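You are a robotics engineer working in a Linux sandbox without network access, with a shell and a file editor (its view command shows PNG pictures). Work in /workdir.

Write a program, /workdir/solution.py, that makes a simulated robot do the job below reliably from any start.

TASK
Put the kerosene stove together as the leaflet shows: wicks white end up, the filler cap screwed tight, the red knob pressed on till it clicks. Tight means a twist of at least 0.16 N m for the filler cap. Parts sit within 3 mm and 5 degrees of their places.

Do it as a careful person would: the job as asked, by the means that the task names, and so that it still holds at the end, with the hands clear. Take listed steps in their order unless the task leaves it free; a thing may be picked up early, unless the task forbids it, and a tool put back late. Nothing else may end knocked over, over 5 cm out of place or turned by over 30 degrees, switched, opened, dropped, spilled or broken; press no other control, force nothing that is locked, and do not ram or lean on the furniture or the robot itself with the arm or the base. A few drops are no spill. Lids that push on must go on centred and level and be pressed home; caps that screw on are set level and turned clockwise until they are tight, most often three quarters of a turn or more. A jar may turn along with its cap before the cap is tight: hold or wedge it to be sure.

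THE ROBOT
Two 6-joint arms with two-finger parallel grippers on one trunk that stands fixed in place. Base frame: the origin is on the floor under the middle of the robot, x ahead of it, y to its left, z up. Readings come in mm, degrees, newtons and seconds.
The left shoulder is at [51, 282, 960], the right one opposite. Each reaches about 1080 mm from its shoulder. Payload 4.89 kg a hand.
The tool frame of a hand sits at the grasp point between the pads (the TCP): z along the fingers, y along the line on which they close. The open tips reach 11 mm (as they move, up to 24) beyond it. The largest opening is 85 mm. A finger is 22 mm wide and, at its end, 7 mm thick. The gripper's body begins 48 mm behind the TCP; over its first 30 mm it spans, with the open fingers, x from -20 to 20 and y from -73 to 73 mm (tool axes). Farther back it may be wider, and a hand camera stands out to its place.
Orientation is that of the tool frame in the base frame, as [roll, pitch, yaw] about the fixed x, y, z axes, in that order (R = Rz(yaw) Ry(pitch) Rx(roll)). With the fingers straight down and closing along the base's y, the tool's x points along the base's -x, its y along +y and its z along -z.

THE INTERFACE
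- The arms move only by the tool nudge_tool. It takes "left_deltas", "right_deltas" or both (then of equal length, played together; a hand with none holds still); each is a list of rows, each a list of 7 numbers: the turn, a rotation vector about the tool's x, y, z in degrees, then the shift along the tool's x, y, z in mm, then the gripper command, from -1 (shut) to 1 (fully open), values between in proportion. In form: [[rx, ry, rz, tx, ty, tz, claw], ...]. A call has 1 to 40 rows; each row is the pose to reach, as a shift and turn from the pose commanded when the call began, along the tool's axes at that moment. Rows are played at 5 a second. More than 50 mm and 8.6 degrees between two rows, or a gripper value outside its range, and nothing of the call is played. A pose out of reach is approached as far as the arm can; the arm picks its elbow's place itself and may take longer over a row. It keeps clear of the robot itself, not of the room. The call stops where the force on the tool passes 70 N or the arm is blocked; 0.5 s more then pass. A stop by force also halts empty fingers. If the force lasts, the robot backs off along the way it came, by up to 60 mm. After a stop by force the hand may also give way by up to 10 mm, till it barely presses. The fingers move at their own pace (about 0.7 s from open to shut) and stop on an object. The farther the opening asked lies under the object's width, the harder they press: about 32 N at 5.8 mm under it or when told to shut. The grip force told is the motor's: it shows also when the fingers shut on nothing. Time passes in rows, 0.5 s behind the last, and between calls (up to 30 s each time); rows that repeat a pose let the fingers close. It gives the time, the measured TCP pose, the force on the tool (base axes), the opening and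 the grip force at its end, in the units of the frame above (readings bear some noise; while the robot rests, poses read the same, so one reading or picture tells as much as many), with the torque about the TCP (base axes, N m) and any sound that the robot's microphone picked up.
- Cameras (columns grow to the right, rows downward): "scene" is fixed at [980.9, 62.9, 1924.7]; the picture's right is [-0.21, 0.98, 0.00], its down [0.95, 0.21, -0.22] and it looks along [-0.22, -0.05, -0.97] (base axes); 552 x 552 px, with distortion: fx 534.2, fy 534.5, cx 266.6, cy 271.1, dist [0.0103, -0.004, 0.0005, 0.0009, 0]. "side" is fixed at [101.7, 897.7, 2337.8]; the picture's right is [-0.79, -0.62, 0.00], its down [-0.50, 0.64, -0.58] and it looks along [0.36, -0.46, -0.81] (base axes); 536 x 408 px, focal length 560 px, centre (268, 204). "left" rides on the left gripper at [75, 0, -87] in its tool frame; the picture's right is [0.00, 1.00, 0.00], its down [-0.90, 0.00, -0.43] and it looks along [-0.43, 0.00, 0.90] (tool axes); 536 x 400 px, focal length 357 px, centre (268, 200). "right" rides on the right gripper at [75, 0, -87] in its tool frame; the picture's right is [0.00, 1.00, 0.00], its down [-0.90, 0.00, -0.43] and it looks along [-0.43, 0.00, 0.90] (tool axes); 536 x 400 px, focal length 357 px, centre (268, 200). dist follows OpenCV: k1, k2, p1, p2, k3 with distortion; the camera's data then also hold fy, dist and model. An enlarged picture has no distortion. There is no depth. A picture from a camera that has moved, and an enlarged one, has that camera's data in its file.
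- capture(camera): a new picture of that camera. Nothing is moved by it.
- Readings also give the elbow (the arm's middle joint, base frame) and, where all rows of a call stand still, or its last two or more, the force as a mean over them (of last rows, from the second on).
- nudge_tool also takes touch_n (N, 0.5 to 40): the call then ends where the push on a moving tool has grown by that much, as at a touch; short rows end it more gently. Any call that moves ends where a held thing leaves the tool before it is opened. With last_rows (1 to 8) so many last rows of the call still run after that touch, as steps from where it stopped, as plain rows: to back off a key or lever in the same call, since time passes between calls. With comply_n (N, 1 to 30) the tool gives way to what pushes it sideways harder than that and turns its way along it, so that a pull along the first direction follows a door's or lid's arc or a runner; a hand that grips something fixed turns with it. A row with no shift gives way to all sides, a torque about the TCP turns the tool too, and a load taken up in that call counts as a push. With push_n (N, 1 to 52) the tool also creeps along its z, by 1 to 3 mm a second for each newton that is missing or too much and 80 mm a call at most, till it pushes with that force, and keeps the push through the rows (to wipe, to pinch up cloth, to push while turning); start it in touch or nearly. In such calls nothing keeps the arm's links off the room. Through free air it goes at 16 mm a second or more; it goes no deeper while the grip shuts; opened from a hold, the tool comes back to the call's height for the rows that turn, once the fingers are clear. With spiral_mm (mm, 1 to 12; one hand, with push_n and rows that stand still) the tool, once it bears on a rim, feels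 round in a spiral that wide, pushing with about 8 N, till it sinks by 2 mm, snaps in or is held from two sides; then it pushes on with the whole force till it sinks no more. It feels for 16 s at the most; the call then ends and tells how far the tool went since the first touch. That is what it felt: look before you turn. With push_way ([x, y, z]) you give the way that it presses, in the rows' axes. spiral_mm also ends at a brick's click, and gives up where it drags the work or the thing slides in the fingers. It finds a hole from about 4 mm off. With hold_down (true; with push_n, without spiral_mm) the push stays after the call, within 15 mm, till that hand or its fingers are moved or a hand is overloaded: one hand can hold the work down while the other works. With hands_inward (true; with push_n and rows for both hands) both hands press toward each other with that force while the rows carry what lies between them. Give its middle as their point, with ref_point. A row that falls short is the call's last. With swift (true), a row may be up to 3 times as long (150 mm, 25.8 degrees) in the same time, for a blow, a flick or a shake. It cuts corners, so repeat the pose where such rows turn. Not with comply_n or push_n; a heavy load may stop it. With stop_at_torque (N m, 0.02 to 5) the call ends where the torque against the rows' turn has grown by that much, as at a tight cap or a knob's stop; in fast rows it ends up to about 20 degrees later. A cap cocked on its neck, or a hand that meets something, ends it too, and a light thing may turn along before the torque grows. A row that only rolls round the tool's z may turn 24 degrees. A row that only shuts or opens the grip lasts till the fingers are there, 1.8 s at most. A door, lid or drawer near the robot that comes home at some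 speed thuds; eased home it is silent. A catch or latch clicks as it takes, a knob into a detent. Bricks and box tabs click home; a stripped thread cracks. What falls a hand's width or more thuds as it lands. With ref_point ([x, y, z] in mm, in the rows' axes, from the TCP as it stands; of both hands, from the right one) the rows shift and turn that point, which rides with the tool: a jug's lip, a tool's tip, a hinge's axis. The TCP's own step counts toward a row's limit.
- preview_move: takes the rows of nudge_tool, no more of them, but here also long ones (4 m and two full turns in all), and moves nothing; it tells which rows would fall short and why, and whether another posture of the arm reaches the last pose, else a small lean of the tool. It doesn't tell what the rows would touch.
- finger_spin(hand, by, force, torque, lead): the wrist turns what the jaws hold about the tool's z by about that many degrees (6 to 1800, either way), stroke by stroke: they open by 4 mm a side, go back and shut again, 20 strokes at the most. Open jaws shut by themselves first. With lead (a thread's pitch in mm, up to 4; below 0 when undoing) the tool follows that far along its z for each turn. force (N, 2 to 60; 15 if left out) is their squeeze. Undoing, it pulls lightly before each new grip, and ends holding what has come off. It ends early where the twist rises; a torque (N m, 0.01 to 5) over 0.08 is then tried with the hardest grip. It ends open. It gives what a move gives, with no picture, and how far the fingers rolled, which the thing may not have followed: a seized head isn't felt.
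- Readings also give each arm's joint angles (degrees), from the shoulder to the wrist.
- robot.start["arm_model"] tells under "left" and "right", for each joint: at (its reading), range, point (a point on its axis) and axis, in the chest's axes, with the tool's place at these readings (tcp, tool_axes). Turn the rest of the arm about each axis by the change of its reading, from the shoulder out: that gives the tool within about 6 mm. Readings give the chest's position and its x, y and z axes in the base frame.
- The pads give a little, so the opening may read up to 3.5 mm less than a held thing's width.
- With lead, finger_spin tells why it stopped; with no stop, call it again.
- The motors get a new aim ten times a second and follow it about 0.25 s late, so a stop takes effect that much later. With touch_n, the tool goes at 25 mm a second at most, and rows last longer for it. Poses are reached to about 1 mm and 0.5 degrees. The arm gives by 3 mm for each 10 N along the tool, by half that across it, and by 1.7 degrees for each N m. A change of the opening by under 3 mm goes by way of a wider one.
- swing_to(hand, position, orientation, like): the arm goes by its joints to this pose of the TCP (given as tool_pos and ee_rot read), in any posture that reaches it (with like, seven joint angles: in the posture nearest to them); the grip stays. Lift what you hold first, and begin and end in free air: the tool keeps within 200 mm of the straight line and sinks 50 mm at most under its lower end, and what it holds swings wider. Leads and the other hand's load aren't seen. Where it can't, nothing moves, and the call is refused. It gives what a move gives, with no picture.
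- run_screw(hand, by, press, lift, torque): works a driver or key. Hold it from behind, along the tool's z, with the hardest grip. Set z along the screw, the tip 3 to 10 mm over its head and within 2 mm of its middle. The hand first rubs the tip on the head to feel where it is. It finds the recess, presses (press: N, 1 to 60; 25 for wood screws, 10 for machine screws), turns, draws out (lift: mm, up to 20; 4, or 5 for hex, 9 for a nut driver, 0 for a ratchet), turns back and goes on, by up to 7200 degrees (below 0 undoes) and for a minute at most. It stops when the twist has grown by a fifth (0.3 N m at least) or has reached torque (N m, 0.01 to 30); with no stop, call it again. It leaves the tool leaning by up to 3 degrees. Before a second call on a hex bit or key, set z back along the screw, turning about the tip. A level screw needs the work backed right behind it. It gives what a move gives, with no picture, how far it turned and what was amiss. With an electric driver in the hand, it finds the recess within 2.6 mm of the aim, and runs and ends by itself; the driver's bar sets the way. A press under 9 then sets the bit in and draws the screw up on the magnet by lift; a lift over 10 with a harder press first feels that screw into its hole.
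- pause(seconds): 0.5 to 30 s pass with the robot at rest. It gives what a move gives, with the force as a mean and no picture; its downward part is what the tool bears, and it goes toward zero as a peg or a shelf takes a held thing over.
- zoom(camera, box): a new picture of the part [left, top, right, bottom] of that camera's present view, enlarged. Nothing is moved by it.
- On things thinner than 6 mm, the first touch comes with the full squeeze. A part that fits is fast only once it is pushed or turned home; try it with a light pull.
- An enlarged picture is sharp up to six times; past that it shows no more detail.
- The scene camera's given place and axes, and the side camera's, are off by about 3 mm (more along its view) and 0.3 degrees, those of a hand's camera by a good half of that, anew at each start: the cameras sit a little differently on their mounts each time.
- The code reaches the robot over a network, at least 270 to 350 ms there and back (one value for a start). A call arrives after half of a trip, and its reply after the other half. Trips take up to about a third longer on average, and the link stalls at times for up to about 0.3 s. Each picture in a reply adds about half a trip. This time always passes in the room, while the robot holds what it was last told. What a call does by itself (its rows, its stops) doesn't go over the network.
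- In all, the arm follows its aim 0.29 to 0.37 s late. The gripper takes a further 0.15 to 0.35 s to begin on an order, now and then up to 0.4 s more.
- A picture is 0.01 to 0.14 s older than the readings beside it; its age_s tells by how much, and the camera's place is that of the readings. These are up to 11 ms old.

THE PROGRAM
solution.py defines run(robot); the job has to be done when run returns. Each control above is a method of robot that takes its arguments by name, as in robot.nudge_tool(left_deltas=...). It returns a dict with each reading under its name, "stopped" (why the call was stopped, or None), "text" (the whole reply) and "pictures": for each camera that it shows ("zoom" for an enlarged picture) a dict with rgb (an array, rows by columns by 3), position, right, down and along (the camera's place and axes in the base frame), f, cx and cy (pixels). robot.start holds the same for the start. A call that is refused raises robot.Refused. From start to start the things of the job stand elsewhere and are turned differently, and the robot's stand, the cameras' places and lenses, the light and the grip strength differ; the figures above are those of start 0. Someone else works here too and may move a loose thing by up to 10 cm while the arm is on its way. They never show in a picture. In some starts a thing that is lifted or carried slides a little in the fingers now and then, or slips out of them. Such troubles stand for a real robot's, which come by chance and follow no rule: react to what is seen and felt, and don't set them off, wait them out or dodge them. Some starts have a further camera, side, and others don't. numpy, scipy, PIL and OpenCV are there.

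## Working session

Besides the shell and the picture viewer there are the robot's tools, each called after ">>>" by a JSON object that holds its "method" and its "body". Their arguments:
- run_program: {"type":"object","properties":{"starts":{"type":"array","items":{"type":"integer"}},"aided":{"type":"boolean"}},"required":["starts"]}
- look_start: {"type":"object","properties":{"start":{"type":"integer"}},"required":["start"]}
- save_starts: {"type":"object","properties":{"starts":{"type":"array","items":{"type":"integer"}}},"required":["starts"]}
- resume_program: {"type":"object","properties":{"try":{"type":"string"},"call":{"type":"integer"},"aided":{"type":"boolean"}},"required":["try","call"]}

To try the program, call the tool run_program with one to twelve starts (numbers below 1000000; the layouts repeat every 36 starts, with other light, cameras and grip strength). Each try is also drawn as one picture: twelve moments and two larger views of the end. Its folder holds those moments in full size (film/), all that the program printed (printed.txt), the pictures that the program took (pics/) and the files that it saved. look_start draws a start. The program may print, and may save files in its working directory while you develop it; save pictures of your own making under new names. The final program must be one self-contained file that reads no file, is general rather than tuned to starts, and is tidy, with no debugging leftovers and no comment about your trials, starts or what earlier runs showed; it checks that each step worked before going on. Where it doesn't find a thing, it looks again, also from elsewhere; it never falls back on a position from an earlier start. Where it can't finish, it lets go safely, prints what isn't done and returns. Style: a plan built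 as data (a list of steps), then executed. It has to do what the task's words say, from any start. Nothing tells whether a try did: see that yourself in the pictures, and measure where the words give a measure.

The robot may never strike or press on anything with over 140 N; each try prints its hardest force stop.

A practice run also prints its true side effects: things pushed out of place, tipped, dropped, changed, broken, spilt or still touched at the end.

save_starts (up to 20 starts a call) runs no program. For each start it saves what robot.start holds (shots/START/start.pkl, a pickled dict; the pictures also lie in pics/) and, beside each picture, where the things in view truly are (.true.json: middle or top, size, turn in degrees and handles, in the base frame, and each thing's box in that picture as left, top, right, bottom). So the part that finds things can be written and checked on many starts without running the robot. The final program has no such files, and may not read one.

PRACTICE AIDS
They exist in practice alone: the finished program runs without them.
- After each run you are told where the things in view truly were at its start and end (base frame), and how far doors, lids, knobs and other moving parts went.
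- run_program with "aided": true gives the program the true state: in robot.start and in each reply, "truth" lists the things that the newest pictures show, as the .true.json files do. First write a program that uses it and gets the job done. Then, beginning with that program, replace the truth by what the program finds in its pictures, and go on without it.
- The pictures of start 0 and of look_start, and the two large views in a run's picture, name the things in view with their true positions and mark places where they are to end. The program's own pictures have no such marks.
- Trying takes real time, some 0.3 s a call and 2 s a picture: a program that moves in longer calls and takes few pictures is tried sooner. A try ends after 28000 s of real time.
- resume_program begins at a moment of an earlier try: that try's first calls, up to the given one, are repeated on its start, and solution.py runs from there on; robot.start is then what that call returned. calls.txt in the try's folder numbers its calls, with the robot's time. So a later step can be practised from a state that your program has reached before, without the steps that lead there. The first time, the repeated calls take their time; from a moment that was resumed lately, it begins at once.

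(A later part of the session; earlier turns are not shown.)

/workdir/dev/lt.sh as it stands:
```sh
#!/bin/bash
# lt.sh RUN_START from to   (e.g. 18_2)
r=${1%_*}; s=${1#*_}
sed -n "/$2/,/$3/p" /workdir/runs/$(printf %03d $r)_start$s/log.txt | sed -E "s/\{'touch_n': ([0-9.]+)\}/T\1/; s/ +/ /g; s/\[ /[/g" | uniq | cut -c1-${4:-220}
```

>>> {"method": "run_program", "body": {"starts": [14,22,5,8]}}

```text
start 14: the program ran to its end; ended at 991 s after 357 calls; force stops 0; side effects: none; picture: runs/036_start14/film.png
truly, at the start (base frame, mm): stove tank middle [930.0, 47.0, 794.0], turned -92.0 degrees; wick middle [710.0, -128.0, 766.0], turned -83.0 degrees; wick middle [714.0, -164.0, 766.0], turned -83.0 degrees; wick middle [719.0, -200.0, 766.0], turned -83.0 degrees; wick middle [723.0, -235.0, 766.0], turned -83.0 degrees; wick middle [747.0, -123.0, 766.0], turned -83.0 degrees; wick middle [752.0, -159.0, 766.0], turned -83.0 degrees; wick middle [756.0, -195.0, 766.0], turned -83.0 degrees; wick middle [761.0, -231.0, 766.0], turned -83.0 degrees; inner chimney middle [805.0, -451.0, 777.0], turned -112.0 degrees; outer chimney middle [965.0, -434.0, 787.0], turned 9.0 degrees; heat shield middle [1029.0, -232.0, 795.0], turned -2.0 degrees; flame spreader middle [867.0, -250.0, 753.0], turned -32.0 degrees; stove post middle [746.0, 448.0, 818.0], turned -92.0 degrees; stove post middle [744.0, 402.0, 818.0], turned -92.0 degrees; stove post middle [742.0, 356.0, 818.0], turned -92.0 degrees
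truly, at the end (base frame, mm): stove tank middle [878.0, 1.0, 794.0], turned -74.0 degrees; wick middle [714.0, -164.0, 766.0], turned -83.0 degrees; wick middle [719.0, -200.0, 766.0], turned -83.0 degrees; wick middle [723.0, -235.0, 766.0], turned -83.0 degrees; wick middle [752.0, -159.0, 766.0], turned -83.0 degrees; wick middle [756.0, -195.0, 766.0], turned -83.0 degrees; wick middle [761.0, -231.0, 766.0], turned -83.0 degrees; inner chimney middle [805.0, -451.0, 777.0], turned -112.0 degrees; outer chimney middle [965.0, -434.0, 787.0], turned 9.0 degrees; heat shield middle [1029.0, -232.0, 795.0], turned -2.0 degrees; flame spreader middle [867.0, -250.0, 753.0], turned -32.0 degrees; stove post middle [746.0, 448.0, 818.0], turned -92.0 degrees; stove post middle [744.0, 402.0, 818.0], turned -92.0 degrees; stove post middle [742.0, 356.0, 818.0], turned -92.0 degrees; stove post middle [740.0, 310.0, 818.0], turned -92.0 degrees; pan support middle [952.0, 349.0, 751.0], turned -89.0 degrees
put on None [731.0 -352.3 753.4 lean 90.0 yaw 67.3] #30
put on None [731.0 -352.3 740.0 lean 0.0 yaw 67.3] #35
press the red knob on: the red knob is upside down #36
press the red knob on: the red knob is not where it was expected #51
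press the red knob on: the red knob is upside down #63
put on None [761.7 -345.3 753.4 lean 90.0 yaw 67.3] #78
overturn cap: the filler cap slipped out of the fingers #93
put on None [708.6 75.4 754.4 lean 90.0 yaw 67.3] #108
put on None [708.6 75.4 740.0 lean 0.0 yaw 67.3] #113
screw the filler cap on: the filler cap is upside down #114
put on None [699.6 94.4 754.4 lean 90.0 yaw 67.3] #130
put on None [699.6 110.4 740.0 lean 0.0 yaw 67.3] #135
The stove is put together. #144
END 701s real #144

start 22: the program ran to its end; ended at 785 s after 282 calls; force stops 0; side effects: none; picture: runs/036_start22/film.png
truly, at the start (base frame, mm): stove tank middle [832.0, 98.0, 794.0], turned -91.0 degrees; wick middle [699.0, -124.0, 766.0], turned -105.0 degrees; wick middle [690.0, -159.0, 766.0], turned -105.0 degrees; wick middle [681.0, -194.0, 766.0], turned -105.0 degrees; wick middle [671.0, -229.0, 766.0], turned -105.0 degrees; wick middle [736.0, -134.0, 766.0], turned -105.0 degrees; wick middle [727.0, -169.0, 766.0], turned -105.0 degrees; wick middle [717.0, -204.0, 766.0], turned -105.0 degrees; wick middle [708.0, -239.0, 766.0], turned -105.0 degrees; inner chimney middle [932.0, -425.0, 777.0], turned -12.0 degrees; outer chimney middle [1058.0, -342.0, 787.0], turned 119.0 degrees; heat shield middle [873.0, -147.0, 795.0], turned -105.0 degrees; flame spreader middle [753.0, -354.0, 753.0], turned -161.0 degrees; stove post middle [667.0, 495.0, 818.0], turned -92.0 degrees; stove post middle [665.0, 449.0, 818.0], turned -92.0 degrees; stove post middle [664.0, 403.0, 818.0], turned -92.0 degrees
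truly, at the end (base frame, mm): stove tank middle [778.0, 69.0, 794.0], turned -90.0 degrees; wick middle [690.0, -159.0, 766.0], turned -105.0 degrees; wick middle [681.0, -194.0, 766.0], turned -105.0 degrees; wick middle [671.0, -229.0, 766.0], turned -105.0 degrees; wick middle [736.0, -134.0, 766.0], turned -105.0 degrees; wick middle [727.0, -169.0, 766.0], turned -105.0 degrees; wick middle [717.0, -204.0, 766.0], turned -105.0 degrees; wick middle [708.0, -239.0, 766.0], turned -105.0 degrees; inner chimney middle [932.0, -425.0, 777.0], turned -12.0 degrees; outer chimney middle [1058.0, -342.0, 787.0], turned 119.0 degrees; heat shield middle [873.0, -147.0, 795.0], turned -105.0 degrees; flame spreader middle [753.0, -354.0, 753.0], turned -161.0 degrees; stove post middle [667.0, 495.0, 818.0], turned -92.0 degrees; stove post middle [665.0, 449.0, 818.0], turned -92.0 degrees; stove post middle [664.0, 403.0, 818.0], turned -92.0 degrees; stove post middle [662.0, 357.0, 818.0], turned -92.0 degrees
put on None [648.8 -383.0 753.4 lean 90.0 yaw -135.6] #27
put on None [648.8 -399.0 740.0 lean 0.0 yaw -135.6] #32
press the red knob on: the red knob is upside down #33
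put on None [658.3 -403.8 753.4 lean 90.0 yaw -135.6] #48
put on None [642.3 -403.8 740.0 lean 0.0 yaw -135.6] #53
put on None [650.1 196.4 754.4 lean 90.0 yaw 67.3] #64
put on None [650.1 196.4 740.0 lean 0.0 yaw 67.3] #69
screw the filler cap on: the filler cap is upside down #70
put on None [641.3 231.3 754.4 lean 90.0 yaw 67.3] #87
put on None [641.3 231.3 740.0 lean 0.0 yaw 67.3] #92
The stove is put together. #99
END 538s real #99

start 5: the program ran to its end; ended at 859 s after 276 calls; force stops 0; side effects: none; picture: runs/036_start5/film.png
truly, at the start (base frame, mm): stove tank middle [806.0, 94.0, 794.0], turned -92.0 degrees; wick middle [651.0, -131.0, 766.0], turned -89.0 degrees; wick middle [651.0, -167.0, 766.0], turned -89.0 degrees; wick middle [652.0, -203.0, 766.0], turned -89.0 degrees; wick middle [653.0, -239.0, 766.0], turned -89.0 degrees; wick middle [689.0, -130.0, 766.0], turned -89.0 degrees; wick middle [689.0, -166.0, 766.0], turned -89.0 degrees; wick middle [690.0, -202.0, 766.0], turned -89.0 degrees; wick middle [691.0, -238.0, 766.0], turned -89.0 degrees; inner chimney middle [893.0, -408.0, 777.0], turned -177.0 degrees; outer chimney middle [1061.0, -283.0, 787.0], turned 3.0 degrees; heat shield middle [858.0, -144.0, 795.0], turned -74.0 degrees; flame spreader middle [872.0, -296.0, 753.0], turned -19.0 degrees; stove post middle [696.0, 475.0, 818.0], turned -88.0 degrees; stove post middle [697.0, 429.0, 818.0], turned -88.0 degrees; stove post middle [698.0, 383.0, 818.0], turned -88.0 degrees
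truly, at the end (base frame, mm): stove tank middle [751.0, 108.0, 794.0], turned -91.0 degrees; wick middle [651.0, -131.0, 766.0], turned -89.0 degrees; wick middle [651.0, -167.0, 766.0], turned -89.0 degrees; wick middle [652.0, -203.0, 766.0], turned -89.0 degrees; wick middle [653.0, -239.0, 766.0], turned -89.0 degrees; wick middle [689.0, -130.0, 766.0], turned -89.0 degrees; wick middle [689.0, -166.0, 766.0], turned -89.0 degrees; wick middle [690.0, -202.0, 766.0], turned -89.0 degrees; wick middle [691.0, -238.0, 766.0], turned -89.0 degrees; inner chimney middle [893.0, -408.0, 777.0], turned -177.0 degrees; outer chimney middle [1061.0, -283.0, 787.0], turned 3.0 degrees; heat shield middle [862.0, -145.0, 795.0], turned -74.0 degrees; flame spreader middle [872.0, -296.0, 753.0], turned -19.0 degrees; stove post middle [696.0, 475.0, 818.0], turned -88.0 degrees; stove post middle [697.0, 429.0, 818.0], turned -88.0 degrees; stove post middle [698.0, 383.0, 818.0], turned -88.0 degrees
put on None [767.9 -341.1 753.4 lean 90.0 yaw 67.3] #27
put on None [767.9 -341.1 740.0 lean 0.0 yaw 67.3] #32
press the red knob on: the red knob is upside down #33
put on None [775.8 -335.3 753.4 lean 90.0 yaw 67.3] #48
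put on None [641.5 -23.6 754.4 lean 90.0 yaw -135.6] #63
put on None [641.5 -23.6 740.0 lean 0.0 yaw -135.6] #68
screw the filler cap on: the filler cap is upside down #69
put on None [649.0 -43.6 754.4 lean 90.0 yaw -135.6] #86
put on None [649.0 -43.6 740.0 lean 0.0 yaw -135.6] #91
The stove is put together. #98
END 596s real #98

start 8: the program ran to its end; ended at 996 s after 457 calls; force stops 0; side effects: ks knob is still touched; picture: runs/036_start8/film.png
truly, at the start (base frame, mm): stove tank middle [931.0, 171.0, 794.0], turned 179.0 degrees; wick middle [711.0, -140.0, 766.0], turned -64.0 degrees; wick middle [726.0, -173.0, 766.0], turned -64.0 degrees; wick middle [742.0, -205.0, 766.0], turned -64.0 degrees; wick middle [757.0, -237.0, 766.0], turned -64.0 degrees; wick middle [745.0, -124.0, 766.0], turned -64.0 degrees; wick middle [761.0, -156.0, 766.0], turned -64.0 degrees; wick middle [776.0, -189.0, 766.0], turned -64.0 degrees; wick middle [792.0, -221.0, 766.0], turned -64.0 degrees; inner chimney middle [774.0, -318.0, 777.0], turned -68.0 degrees; outer chimney middle [982.0, -316.0, 787.0], turned -152.0 degrees; heat shield middle [989.0, -108.0, 795.0], turned 15.0 degrees; flame spreader middle [679.0, -362.0, 753.0], turned 112.0 degrees; stove post middle [695.0, 557.0, 818.0], turned -94.0 degrees; stove post middle [692.0, 511.0, 818.0], turned -94.0 degrees; stove post middle [688.0, 465.0, 818.0], turned -94.0 degrees
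truly, at the end (base frame, mm): stove tank middle [804.0, 53.0, 794.0], turned -141.0 degrees; wick middle [711.0, -140.0, 766.0], turned -64.0 degrees; inner chimney middle [774.0, -318.0, 777.0], turned -68.0 degrees; outer chimney middle [982.0, -316.0, 787.0], turned -152.0 degrees; heat shield middle [989.0, -108.0, 795.0], turned 15.0 degrees; flame spreader middle [679.0, -362.0, 753.0], turned 112.0 degrees; stove post middle [695.0, 557.0, 818.0], turned -94.0 degrees; stove post middle [692.0, 511.0, 818.0], turned -94.0 degrees; stove post middle [688.0, 465.0, 818.0], turned -94.0 degrees; stove post middle [685.0, 420.0, 818.0], turned -94.0 degrees; pan support middle [879.0, 440.0, 751.0], turned 174.0 degrees; filler cap middle [684.0, 175.0, 748.0], turned -145.0 degrees; wick knob middle [398.0, -328.0, 1031.0], turned 22.0 degrees; post block middle [690.0, 488.0, 755.0], turned -94.0 degrees
put on None [851.7 -397.2 753.4 lean 90.0 yaw -45.0] #29
put on None [859.5 -401.7 753.4 lean 90.0 yaw -135.6] #34
press the red knob on: there is no way to grip the red knob #37
put on None [852.9 -404.3 753.4 lean 90.0 yaw 67.3] #52
press the red knob on: the red knob does not go onto its seat #68
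put on None [854.8 -402.6 750.3 lean 89.9 yaw 146.1] #68
press the red knob on: the red knob does not go onto its seat #94
put on None [857.4 -398.4 748.7 lean 87.5 yaw -90.7] #94
press the red knob on: the red knob does not go onto its seat #120
put on None [860.5 -401.5 752.7 lean 90.1 yaw -58.1] #120
press the red knob on: the red knob does not go onto its seat #146
letting go: the place for the red knob is out of reach #146
letting go: the place for the red knob is out of reach #146
Not done: press the red knob on; overturn cap; screw the filler cap on; take the hands away #146
END 709s real #146
```

```bash
cd /workdir/dev; ./lt.sh 36_8 "== overturn knob" "does not go" 150 | grep -v "see [^r]\|survey" | cut -c1-130 | awk 'NR<125'
```

```text
== overturn knob (108s real, call 44)
 45r t137 n12 [817.2 -391.4 1019.7] F[-0.2 0. -0.5] g85.1/0 
 47r t141 n8 [738.5 -298.5 983.5] F[0.4 -1.2 0.5] g85.1/0 
 49r t145 n14 [748.3 -489.1 984.8] F[-0.7 -0.3 0.1] g85.1/0 
 see red knob [24, 25, 26] 0.80/147 [835.5 -390.6 740.0 lean 0.0 yaw 0.0]
 51r t155 n28 [823.2 -400. 863.2] F[-0.1 -0.4 1.2] g45.3/0 
 see red knob [27] 0.92/49 [834.8 -391.6 740.0 lean 0.0 yaw 0.0]
 53r t160 n15 [822.9 -402. 799.3] F[0.6 -0.3 0.2] g45.3/0 T4 
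 see red knob [28] 0.86/49 [834.5 -391.7 740.0 lean 0.0 yaw 0.0]
 55r t164 n9 [821.9 -402. 763.4] F[0.2 -0.2 -0.9] g45.3/0 T4 
 56r t166 n2 [821.9 -402. 763.4] F[0.5 -0.4 0.2] g27.0/30 
 GRASP red knob right head -140 tilt 57 gap 27.0 hold [4.4 0. 16.6]
 57r t167 n2 [821.2 -401.7 774.8] F[0.1 0.8 -1. ] g27.0/30 
 58r t169 n4 [819.2 -399.5 887.8] F[0.1 0.2 0.2] g27.0/30 
 59r t174 n15 [852.8 -392.8 886.8] F[-0.3 0.9 -0.2] g27.0/30 
 60r t180 n19 [851.3 -392.2 797.3] F[0. 0. 0.2] g27.0/30 T4 
 61r t185 n25 [852.4 -392.8 770.7] F[0.6 -0.4 -0.2] g27.0/30 T3.0 TOUCH@20
 62r t186 n2 [852.4 -392.8 770.7] F[0.6 0. -0.2] g41.4/0 
 63r t188 n5 [852.7 -364.1 797. ] F[0.4 0.1 -0.3] g41.4/0 
put on None [851.7 -397.2 753.4 lean 90.0 yaw -45.0]
 64r t194 n3 [853.8 -365.3 863.3] F[0.2 0.3 -0.5] g41.4/0 
 65r t198 n15 [832. -407.1 1026.1] F[0.3 -0.1 0.1] g85.0/0 
 67r t201 n8 [758. -314.5 991.2] F[-0.6 -0.3 0. ] g85.0/0 
 69r t206 n14 [759.3 -501.4 988.5] F[0.4 0.3 -0.2] g85.0/0 
 see red knob [29, 30, 31] 0.40/161 [850.7 -398.1 752.0 lean 87.2 yaw -41.8]
 see red knob [29, 30, 31] 0.58/161 [850.6 -416.0 753.2 lean 89.1 yaw -172.0]
 see red knob [29, 30, 31] 0.61/153 [849.5 -416.3 753.9 lean 90.0 yaw -1.9]
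 see red knob [29, 30, 31] 0.55/161 [849.6 -398.8 753.6 lean 88.8 yaw -14.0]
 see red knob [29, 30, 31] 0.61/153 [849.5 -416.3 753.9 lean 90.0 yaw -1.9]
 see red knob [29, 30, 31] 0.60/151 [849.5 -416.3 753.9 lean 90.2 yaw 1.3]
 see red knob [29, 30, 31] 0.60/161 [849.6 -398.9 753.4 lean 88.4 yaw -168.5]
 see red knob [29, 30, 31] 0.62/161 [849.6 -399.1 752.7 lean 88.6 yaw -168.8]
 see red knob [29, 30, 31] 0.62/155 [849.5 -416.3 753.9 lean 89.6 yaw -5.6]
 see red knob [29, 30, 31] 0.58/161 [850.6 -416.0 753.2 lean 89.1 yaw -172.0]
 see red knob [29, 30, 31] 0.61/153 [849.5 -416.3 753.9 lean 90.0 yaw -1.9]
 see red knob [29, 30, 31] 0.60/161 [849.6 -398.9 753.4 lean 88.4 yaw -168.5]
 see red knob [29, 30, 31] 0.62/161 [849.6 -399.1 752.7 lean 88.6 yaw -168.8]
 71r t213 n9 [850.9 -441.4 862.3] F[-1.1 -0.7 0.1] g45.3/0 
 see red knob [32] 0.67/49 [849.5 -398.5 753.0 lean 88.5 yaw -168.1]
 73r t218 n15 [849.3 -440.9 792.6] F[-0.2 0. -1.4] g45.3/0 T4 
 see red knob [33] 0.69/49 [849.4 -398.5 751.8 lean 84.8 yaw -145.4]
 75r t220 n2 [850.1 -440.8 793.8] F[-0.5 1.1 0.1] g45.3/0 T4 
 76r t223 n9 [849.4 -416.4 769.2] F[0. 0.7 0.9] g45.3/0 T4 
 77r t225 n2 [849.5 -416.5 769.3] F[0.3 -0.7 -0.3] g26.3/30 
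 GRASP red knob right head 90 tilt 10 gap 26.3 hold [-14.6 0. 20.2]
 78r t226 n2 [849.3 -415.4 778.8] F[0. 0.5 0.4] g26.3/29 
 79r t229 n4 [850.1 -418.4 880.5] F[-1.2 0. 0.2] g26.3/30 
 80r t234 n19 [842.4 -391.2 879.2] F[0.4 0.1 -0.1] g26.3/29 
 81r t238 n18 [841.9 -391.8 796. ] F[0.1 -0.4 0. ] g26.3/30 T4 
 82r t243 n24 [842.6 -392.2 768.4] F[1.4 -1.1 0.9] g26.3/30 T3.0 TOUCH@21
 83r t245 n2 [842.6 -392.2 768.4] F[0.1 0.4 -0.8] g42.6/0 
 84r t247 n5 [819.1 -379.2 796. ] F[0.7 0.4 0.1] g42.6/0 
put on None [859.5 -401.7 753.4 lean 90.0 yaw -135.6]
== press the red knob on (206s real, call 84)
 85r t252 n3 [819.1 -379.5 861.6] F[0. -0.2 0.3] g42.6/0 
 86r t255 n9 [831.6 -397.5 1024. ] F[0.1 0. 0.1] g85.3/0 
 88r t258 n8 [755.1 -305.7 991.4] F[0.5 -0.2 0.4] g85.3/0 
 90r t263 n14 [760.6 -493.1 990.4] F[-0.4 0.1 0.7] g85.3/0 
 see red knob [34, 35, 36] 0.76/147 [860.3 -401.5 753.0 lean 89.8 yaw -155.4]
 see red knob [34, 35, 36] 0.81/141 [845.1 -392.8 753.6 lean 89.4 yaw 101.7]
 see red knob [34, 35, 36] 0.81/141 [845.1 -392.8 753.6 lean 89.4 yaw 101.7]
press the red knob on: there is no way to grip the red knob
 92r t269 n15 [398.6 -330.5 1036.5] F[0.3 -0.2 -0.4] g85.3/0 
 103r t287 n16 [832.1 -399.5 1023.9] F[0.1 0. 0.7] g85.3/0 
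 105r t290 n8 [758.3 -305.8 992.4] F[-0.2 -0.2 0.4] g85.3/0 
 107r t295 n14 [764. -494.1 990.6] F[-0.8 0.4 0. ] g85.3/0 
 see red knob [47, 48, 49] 0.84/141 [844.8 -392.8 753.7 lean 89.4 yaw 79.3]
 see red knob [47, 48, 49] 0.77/147 [859.9 -401.5 753.4 lean 89.8 yaw -130.1]
 see red knob [47, 48, 49] 0.84/141 [844.8 -392.8 753.7 lean 89.4 yaw 79.3]
 see red knob [47, 48, 49] 0.84/141 [844.8 -392.8 753.7 lean 89.4 yaw 79.3]
 109r t300 n12 [882.4 -414. 860.9] F[-0.5 -1.2 0.6] g45.0/0 
 see red knob [50] 0.82/39 [845.3 -393.2 753.7 lean 88.1 yaw 126.9]
 111r t305 n15 [882.2 -415.2 793.9] F[0.6 0.3 -0.5] g45.0/0 T4 
 see red knob [51] 0.82/39 [844.6 -393.0 755.0 lean 88.1 yaw 126.9]
 113r t307 n2 [881.7 -414.1 795.7] F[-0.1 -0.6 -0.1] g45.0/0 T4 
 114r t310 n9 [859.3 -402.2 770.8] F[0.1 0.3 -0.9] g45.0/0 T4 
 115r t312 n2 [859.3 -402.3 770.6] F[-1.1 -0.7 -0.4] g26.7/30 
 GRASP red knob right head -30 tilt 13 gap 26.7 hold [13.3 0. 19.3]
 116r t314 n2 [859.2 -402.4 779.9] F[-0.5 0.5 -1.2] g26.7/30 
 117r t316 n4 [860.1 -401.7 876.4] F[0.4 0. 0.9] g26.7/30 
 118r t320 n19 [837.2 -412.8 879.1] F[-0.9 -0.7 0. ] g26.7/30 
 119r t325 n18 [837. -411.4 796.8] F[-0.4 -0.6 -0.5] g26.7/29 T4 
 120r t330 n25 [837.3 -412.6 770. ] F[0.3 0.5 0.3] g26.7/30 T3.0 TOUCH@20
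 121r t332 n2 [837.3 -412.6 770. ] F[1.2 0. -0.7] g42.3/0 
 122r t334 n5 [812.9 -426.3 797.5] F[0.5 -0.2 0.5] g42.9/0 
put on None [852.9 -404.3 753.4 lean 90.0 yaw 67.3]
 123r t336 n3 [813.3 -426.2 862. ] F[-0.2 0.6 -0.8] g42.9/0 
 124r t342 n23 [825.6 -408.8 1023.9] F[0.2 -0.1 -0.1] g85.3/0 
 126r t345 n8 [749.4 -318.3 990.3] F[0.2 0.5 0.8] g85.3/0 
 128r t350 n14 [752.4 -503.9 990.4] F[0.2 0.3 0.9] g85.3/0 
 see red knob [52, 53, 54] 0.60/147 [853.6 -403.3 752.8 lean 86.4 yaw 172.9]
 see red knob [52, 53, 54] 0.33/141 [837.1 -412.8 753.0 lean 90.1 yaw -19.2]
 see red knob [52, 53, 54] 0.60/147 [853.6 -403.3 752.8 lean 86.4 yaw 172.9]
 see red knob [52, 53, 54] 0.60/147 [853.8 -402.2 753.4 lean 89.2 yaw -91.9]
 see red knob [52, 53, 54] 0.61/141 [839.1 -411.6 753.0 lean 88.0 yaw 176.0]
 see red knob [52, 53, 54] 0.60/147 [853.8 -402.2 753.4 lean 89.2 yaw -91.9]
 see red knob [52, 53, 54] 0.61/147 [854.0 -402.2 753.3 lean 89.6 yaw -67.6]
 see red knob [52, 53, 54] 0.62/141 [839.2 -411.6 752.9 lean 87.7 yaw -175.2]
 see red knob [52, 53, 54] 0.61/147 [854.0 -402.2 753.3 lean 89.6 yaw -67.6]
 see red knob [52, 53, 54] 0.61/147 [854.1 -402.2 753.3 lean 90.3 yaw 50.6]
 see red knob [52, 53, 54] 0.64/141 [839.2 -411.6 753.0 lean 87.8 yaw -83.5]
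 see red knob [52, 53, 54] 0.60/147 [853.6 -403.3 752.8 lean 86.4 yaw 172.9]
 see red knob [52, 53, 54] 0.60/147 [853.8 -402.2 753.4 lean 89.2 yaw -91.9]
 see red knob [52, 53, 54] 0.61/147 [854.0 -402.2 753.3 lean 89.6 yaw -67.6]
 see red knob [52, 53, 54] 0.61/147 [854.1 -402.2 753.3 lean 90.3 yaw 50.6]
 130r t361 n30 [808.5 -428.6 864. ] F[0. -0.8 0.1] g45.3/0 
 see red knob [55] 0.84/49 [854.5 -402.4 750.1 lean 90.2 yaw 56.2]
 132r t366 n17 [810.3 -428.2 785.3] F[0.2 0. 0. ] g45.3/0 T4 
 see red knob [56] 0.57/49 [854.8 -402.6 750.3 lean 89.9 yaw 146.1]
 134r t370 n9 [830.5 -416.1 760.5] F[0.4 -0.3 0.7] g45.3/0 T4 
 135r t372 n2 [830.4 -416. 761.1] F[0.4 0.3 2.2] g26.5/30 
 GRASP red knob right head -151 tilt 61 gap 26.5 hold [4.5 0. 29.3]
 136r t374 n6 [831.8 -415.8 793. ] F[0.5 0.6 0.4] g26.5/30 T12 
 137r t376 n4 [831. -414.8 901.1] F[-0.6 0.1 0.2] g26.5/30 
 138r t385 n40 [793.7 -124.2 900.6] F[-0.5 -0.3 -0.1] g26.5/30 
 139r t389 n11 [783.9 -50.9 899.6] F[-0.6 0.3 0. ] g26.5/30 
 140l t392 n11 [667.6 287.9 1094.2] F[0.6 0.3 0.5] g84.7/0 
 142r t396 n7 [787. -52.5 874.4] F[0.5 1.2 0.2] g26.5/30 T4 
 see red knob [58, 59] 0.84/44 [794.7 -49.1 847.9 lean 1.3 yaw 23.8]
 HELD red knob True slid [0.5 0. -2.1] turn [-0.1 1.3 0. ] 
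 145r t398 n2 [787.5 -51.6 871.1] F[0.1 -0.3 -0.2] g26.5/29 
 146r t400 n22 [787.6 -51.6 871. ] F[-0.7 -0.2 1. ] g26.5/30 T3.0 TOUCH@3
 147r t401 n2 [787.5 -51.6 870.9] F[0. -0.5 4.3] g26.5/30 
 148r t403 n2 [787.7 -51.4 870.9] F[-2.2 -2.3 8.7] g26.5/29 
```

```bash
cd /workdir/dev; python lv.py 36_8 "[29,30,31,32,34,35,36,52,53,54,55,56]" 4 0.7
```

```text
(840, 1500, 3)
```

View /tmp/v.png

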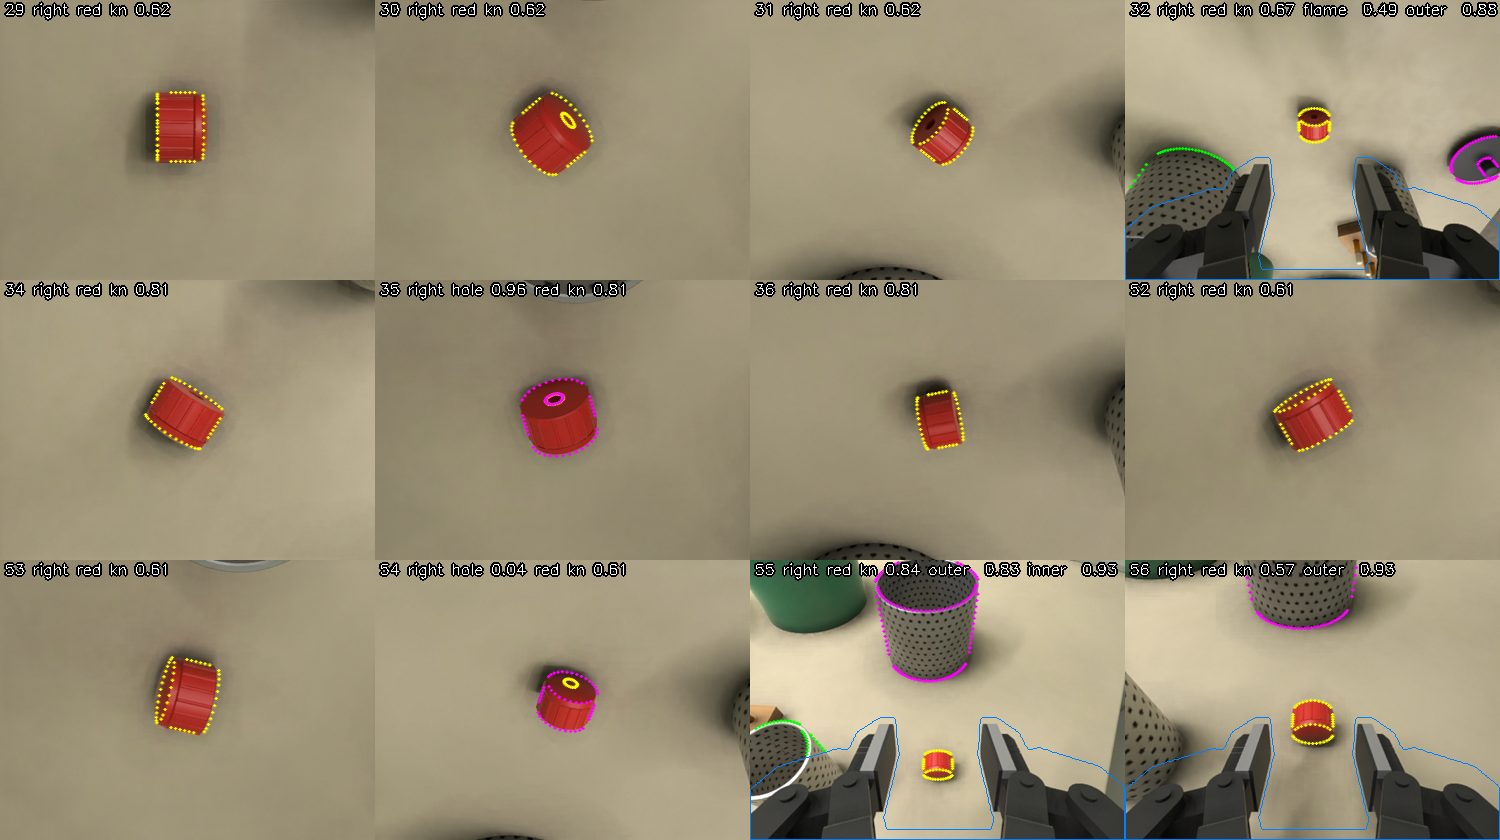

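```bash
cd /workdir/dev; python lv.py 36_8 "[57,58,59,60,61,62]" 3 0.9;  grep -n "GRASP tank\|CAL\|see tank" ../runs/036_start8/log.txt | awk 'NR>0' | cut -c1-140 | sed -n '1,4p;36,75p' | uniq -f2 | tail -32
```

```text
(720, 1446, 3)
85:   see tank [19] 0.31/539 [807.3 53.8 732.0 lean 0.0 yaw 129.8]
86:   see tank [19] 0.27/526 [799.2 50.8 748.0 lean 0.0 yaw 129.1]
87:   see tank [19] 0.91/536 [804.4 53.6 738.4 lean 0.0 yaw 129.3]
89:   see tank [20] 0.63/494 [803.9 53.6 740.0 lean 0.0 yaw 129.3]
90:   see tank [20] 0.49/501 [805.8 53.1 736.0 lean 0.0 yaw 129.4]
91:   see tank [20] 0.34/491 [800.8 54.4 744.0 lean 0.0 yaw 129.1]
92:   see tank [20] 0.33/514 [809.3 52.6 732.0 lean 0.0 yaw 129.2]
93:   see tank [20] 0.20/483 [798.3 54.7 748.0 lean 0.0 yaw 129.4]
94:   see tank [20] 0.93/498 [804.8 53.5 738.3 lean 0.1 yaw 129.3]
96:   see tank [21] 0.58/471 [803.9 52.8 740.0 lean 0.0 yaw 129.4]
97:   see tank [21] 0.34/475 [806.5 55.1 736.0 lean 0.0 yaw 129.3]
98:   see tank [21] 0.25/463 [798.7 51.7 744.0 lean 0.0 yaw 129.2]
99:   see tank [21] 0.21/487 [812.4 56.5 732.0 lean 0.0 yaw 129.0]
100:   see tank [21] 0.18/447 [791.0 43.5 748.0 lean 0.0 yaw 132.3]
101:   see tank [21] 0.90/473 [805.3 53.6 738.4 lean 0.1 yaw 129.4]
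103:   see tank [22] 0.55/501 [804.1 52.0 740.0 lean 0.0 yaw 129.3]
104:   see tank [22] 0.51/505 [804.6 54.0 736.0 lean 0.0 yaw 129.4]
105:   see tank [22] 0.34/496 [803.9 48.8 744.0 lean 0.0 yaw 129.4]
106:   see tank [22] 0.32/514 [805.1 57.6 732.0 lean 0.0 yaw 129.4]
107:   see tank [22] 0.21/480 [803.5 45.7 748.0 lean 0.0 yaw 129.4]
108:   see tank [22] 0.86/502 [804.3 53.2 737.9 lean 0.0 yaw 129.4]
110:   see tank [23] 0.86/496 [803.9 52.9 740.0 lean 0.0 yaw 129.4]
111:   see tank [23] 0.75/496 [806.3 57.3 736.0 lean 0.0 yaw 129.5]
112:   see tank [23] 0.51/496 [801.5 47.3 744.0 lean 0.0 yaw 129.5]
113:   see tank [23] 0.44/498 [809.2 62.9 732.0 lean 0.0 yaw 129.7]
114:   see tank [23] 0.35/493 [798.0 42.5 748.0 lean 0.0 yaw 128.7]
115:   see tank [23] 0.93/496 [805.0 54.5 738.5 lean 0.1 yaw 129.4]
116:   see tank [19] 0.89/536 [804.7 53.1 740.0 lean 0.0 yaw 129.2]
117:   see tank [20] 0.93/497 [804.7 53.1 740.0 lean 0.0 yaw 129.2]
118:   see tank [21] 0.89/473 [804.7 53.1 740.0 lean 0.0 yaw 129.2]
119:   see tank [22] 0.87/501 [804.7 53.1 740.0 lean 0.0 yaw 129.2]
120:   see tank [23] 0.93/496 [804.7 53.1 740.0 lean 0.0 yaw 129.2]
```

View /tmp/v.png

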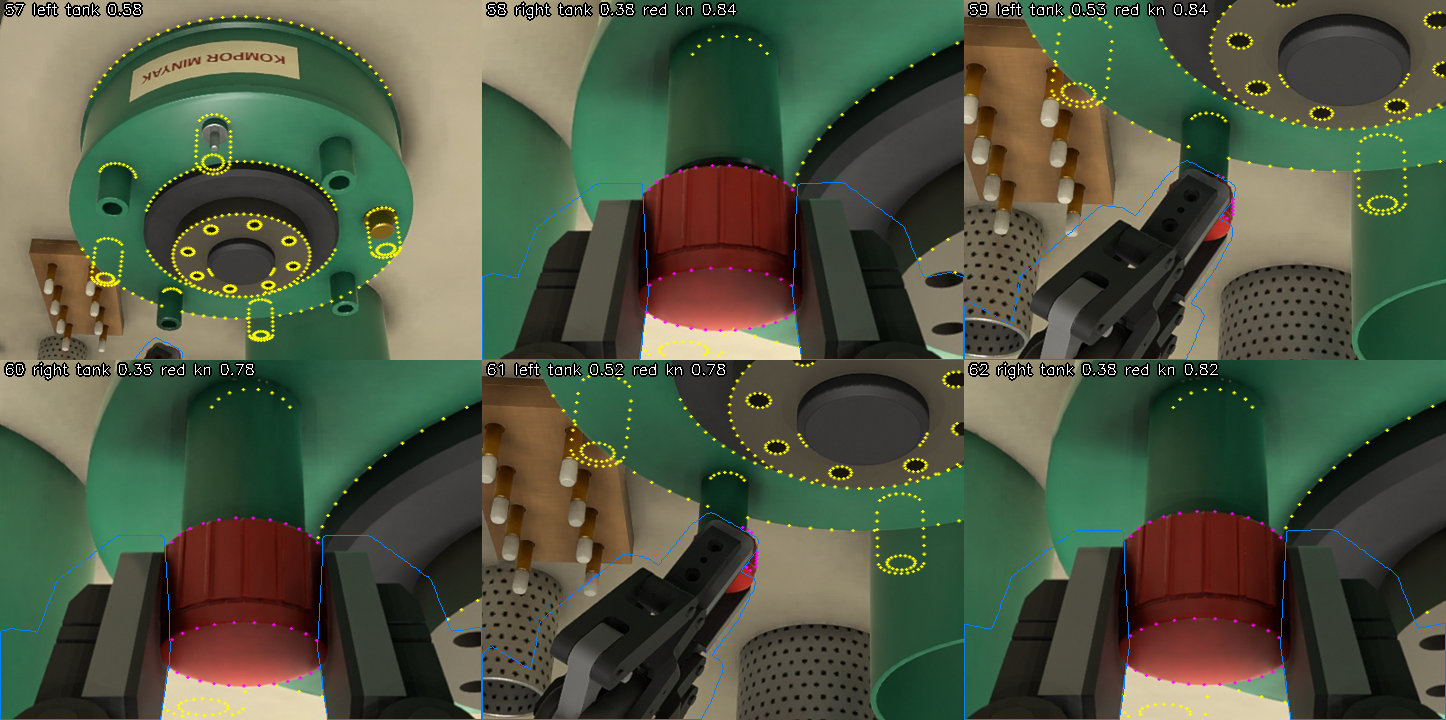

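```bash
cd /workdir/dev; ./lt.sh 36_8 "no way to grip" "103r" 150 | head -20; grep "see tank \[[0-9]*\]" ../runs/036_start8/log.txt | tail -n +60 | cut -c1-90 | uniq | awk '{print $3,$4,$NF}' | tr '\n' ';'; python lv.py 36_8 "[0,1,37,45,46]" 3 0.9
```

```text
press the red knob on: there is no way to grip the red knob
 92r t269 n15 [398.6 -330.5 1036.5] F[0.3 -0.2 -0.4] g85.3/0 
 see heat shield [38] 0.75/128 [989.8 -107.6 740.0 lean 0.0 yaw 0.0]
 see pan support [39] 0.91/219 [879.7 441.2 740.0 lean 0.0 yaw 83.9]
 see wick block [40] 1.00/58 [751.7 -180.0 740.0 lean 0.0 yaw 115.6]
 see post block [41] 1.00/33 [690.4 489.2 740.0 lean 0.0 yaw 85.9]
 see filler cap [42] 0.94/52 [684.8 175.7 740.0 lean 0.0 yaw 0.0]
 see flame spreader [43] 0.80/97 [680.2 -361.5 740.0 lean 0.0 yaw 0.0]
 see outer chimney [44] 0.83/132 [983.2 -315.3 740.0 lean 0.0 yaw 0.0]
 see inner chimney [45] 0.78/112 [775.1 -317.1 740.0 lean 0.0 yaw 0.0]
 survey tank [[804, 52]]
 see tank [46] 0.69/565 [804.9 53.2 740.0 lean 0.0 yaw -95.9]
 103r t287 n16 [832.1 -399.5 1023.9] F[0.1 0. 0.7] g85.3/0 
[22] 0.32/514 129.4];[22] 0.21/480 129.4];[22] 0.86/502 129.4];[23] 0.86/496 129.4];[23] 0.75/496 129.5];[23] 0.51/496 129.5];[23] 0.44/498 129.7];[23] 0.35/493 128.7];[23] 0.93/496 129.4];[19] 0.89/536 129.2];[20] 0.93/497 129.2];[21] 0.89/473 129.2];[22] 0.87/501 129.2];[23] 0.93/496 129.2];[46] 0.69/565 -95.9];[57] 0.58/531 -95.5];[58] 0.38/48 -96.0];[59] 0.53/260 -95.5];[60] 0.35/52 -96.0];[61] 0.52/258 -95.5];[62] 0.38/39 -95.8];[63] 0.52/258 -95.5];[64] 0.39/51 -96.0];[65] 0.53/258 -95.5];[66] 0.38/40 -96.1];[67] 0.51/258 -95.5];[77] 0.68/565 174.0];[83] 0.60/478 173.9];[84] 0.52/50 174.3];[85] 0.63/180 174.3];[86] 0.57/44 174.4];[87] 0.61/181 174.4];[88] 0.55/44 174.4];[89] 0.60/182 174.4];[90] 0.60/42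 174.4];[91] 0.62/182 174.4];[92] 0.58/43 174.7];[93] 0.63/182 174.7];[103] 0.68/565 -5.9];[109] 0.56/526 -5.9];[110] 0.40/16 -6.2];[111] 0.54/241 -5.9];[112] 0.60/17 -6.5];[113] 0.47/240 -6.5];[114] 0.55/17 -7.2];[115] 0.39/241 -7.2];[116] 0.35/17 -7.3];[117] 0.35/238 -7.2];[118] 0.55/18 -7.2];[119] 0.41/237 -7.2];[129] 0.68/565 174.0];[135] 0.62/478 173.8];[136] 0.54/52 173.6];[137] 0.56/187 173.6];[138] 0.48/48 174.1];[139] 0.52/185 173.6];[140] 0.49/41 174.0];[141] 0.56/190 173.6];[142] 0.50/40 172.1];[143] 0.53/187 173.6];[144] 0.48/42 173.7];[145] 0.55/186 173.6];(964, 1446, 3)
```

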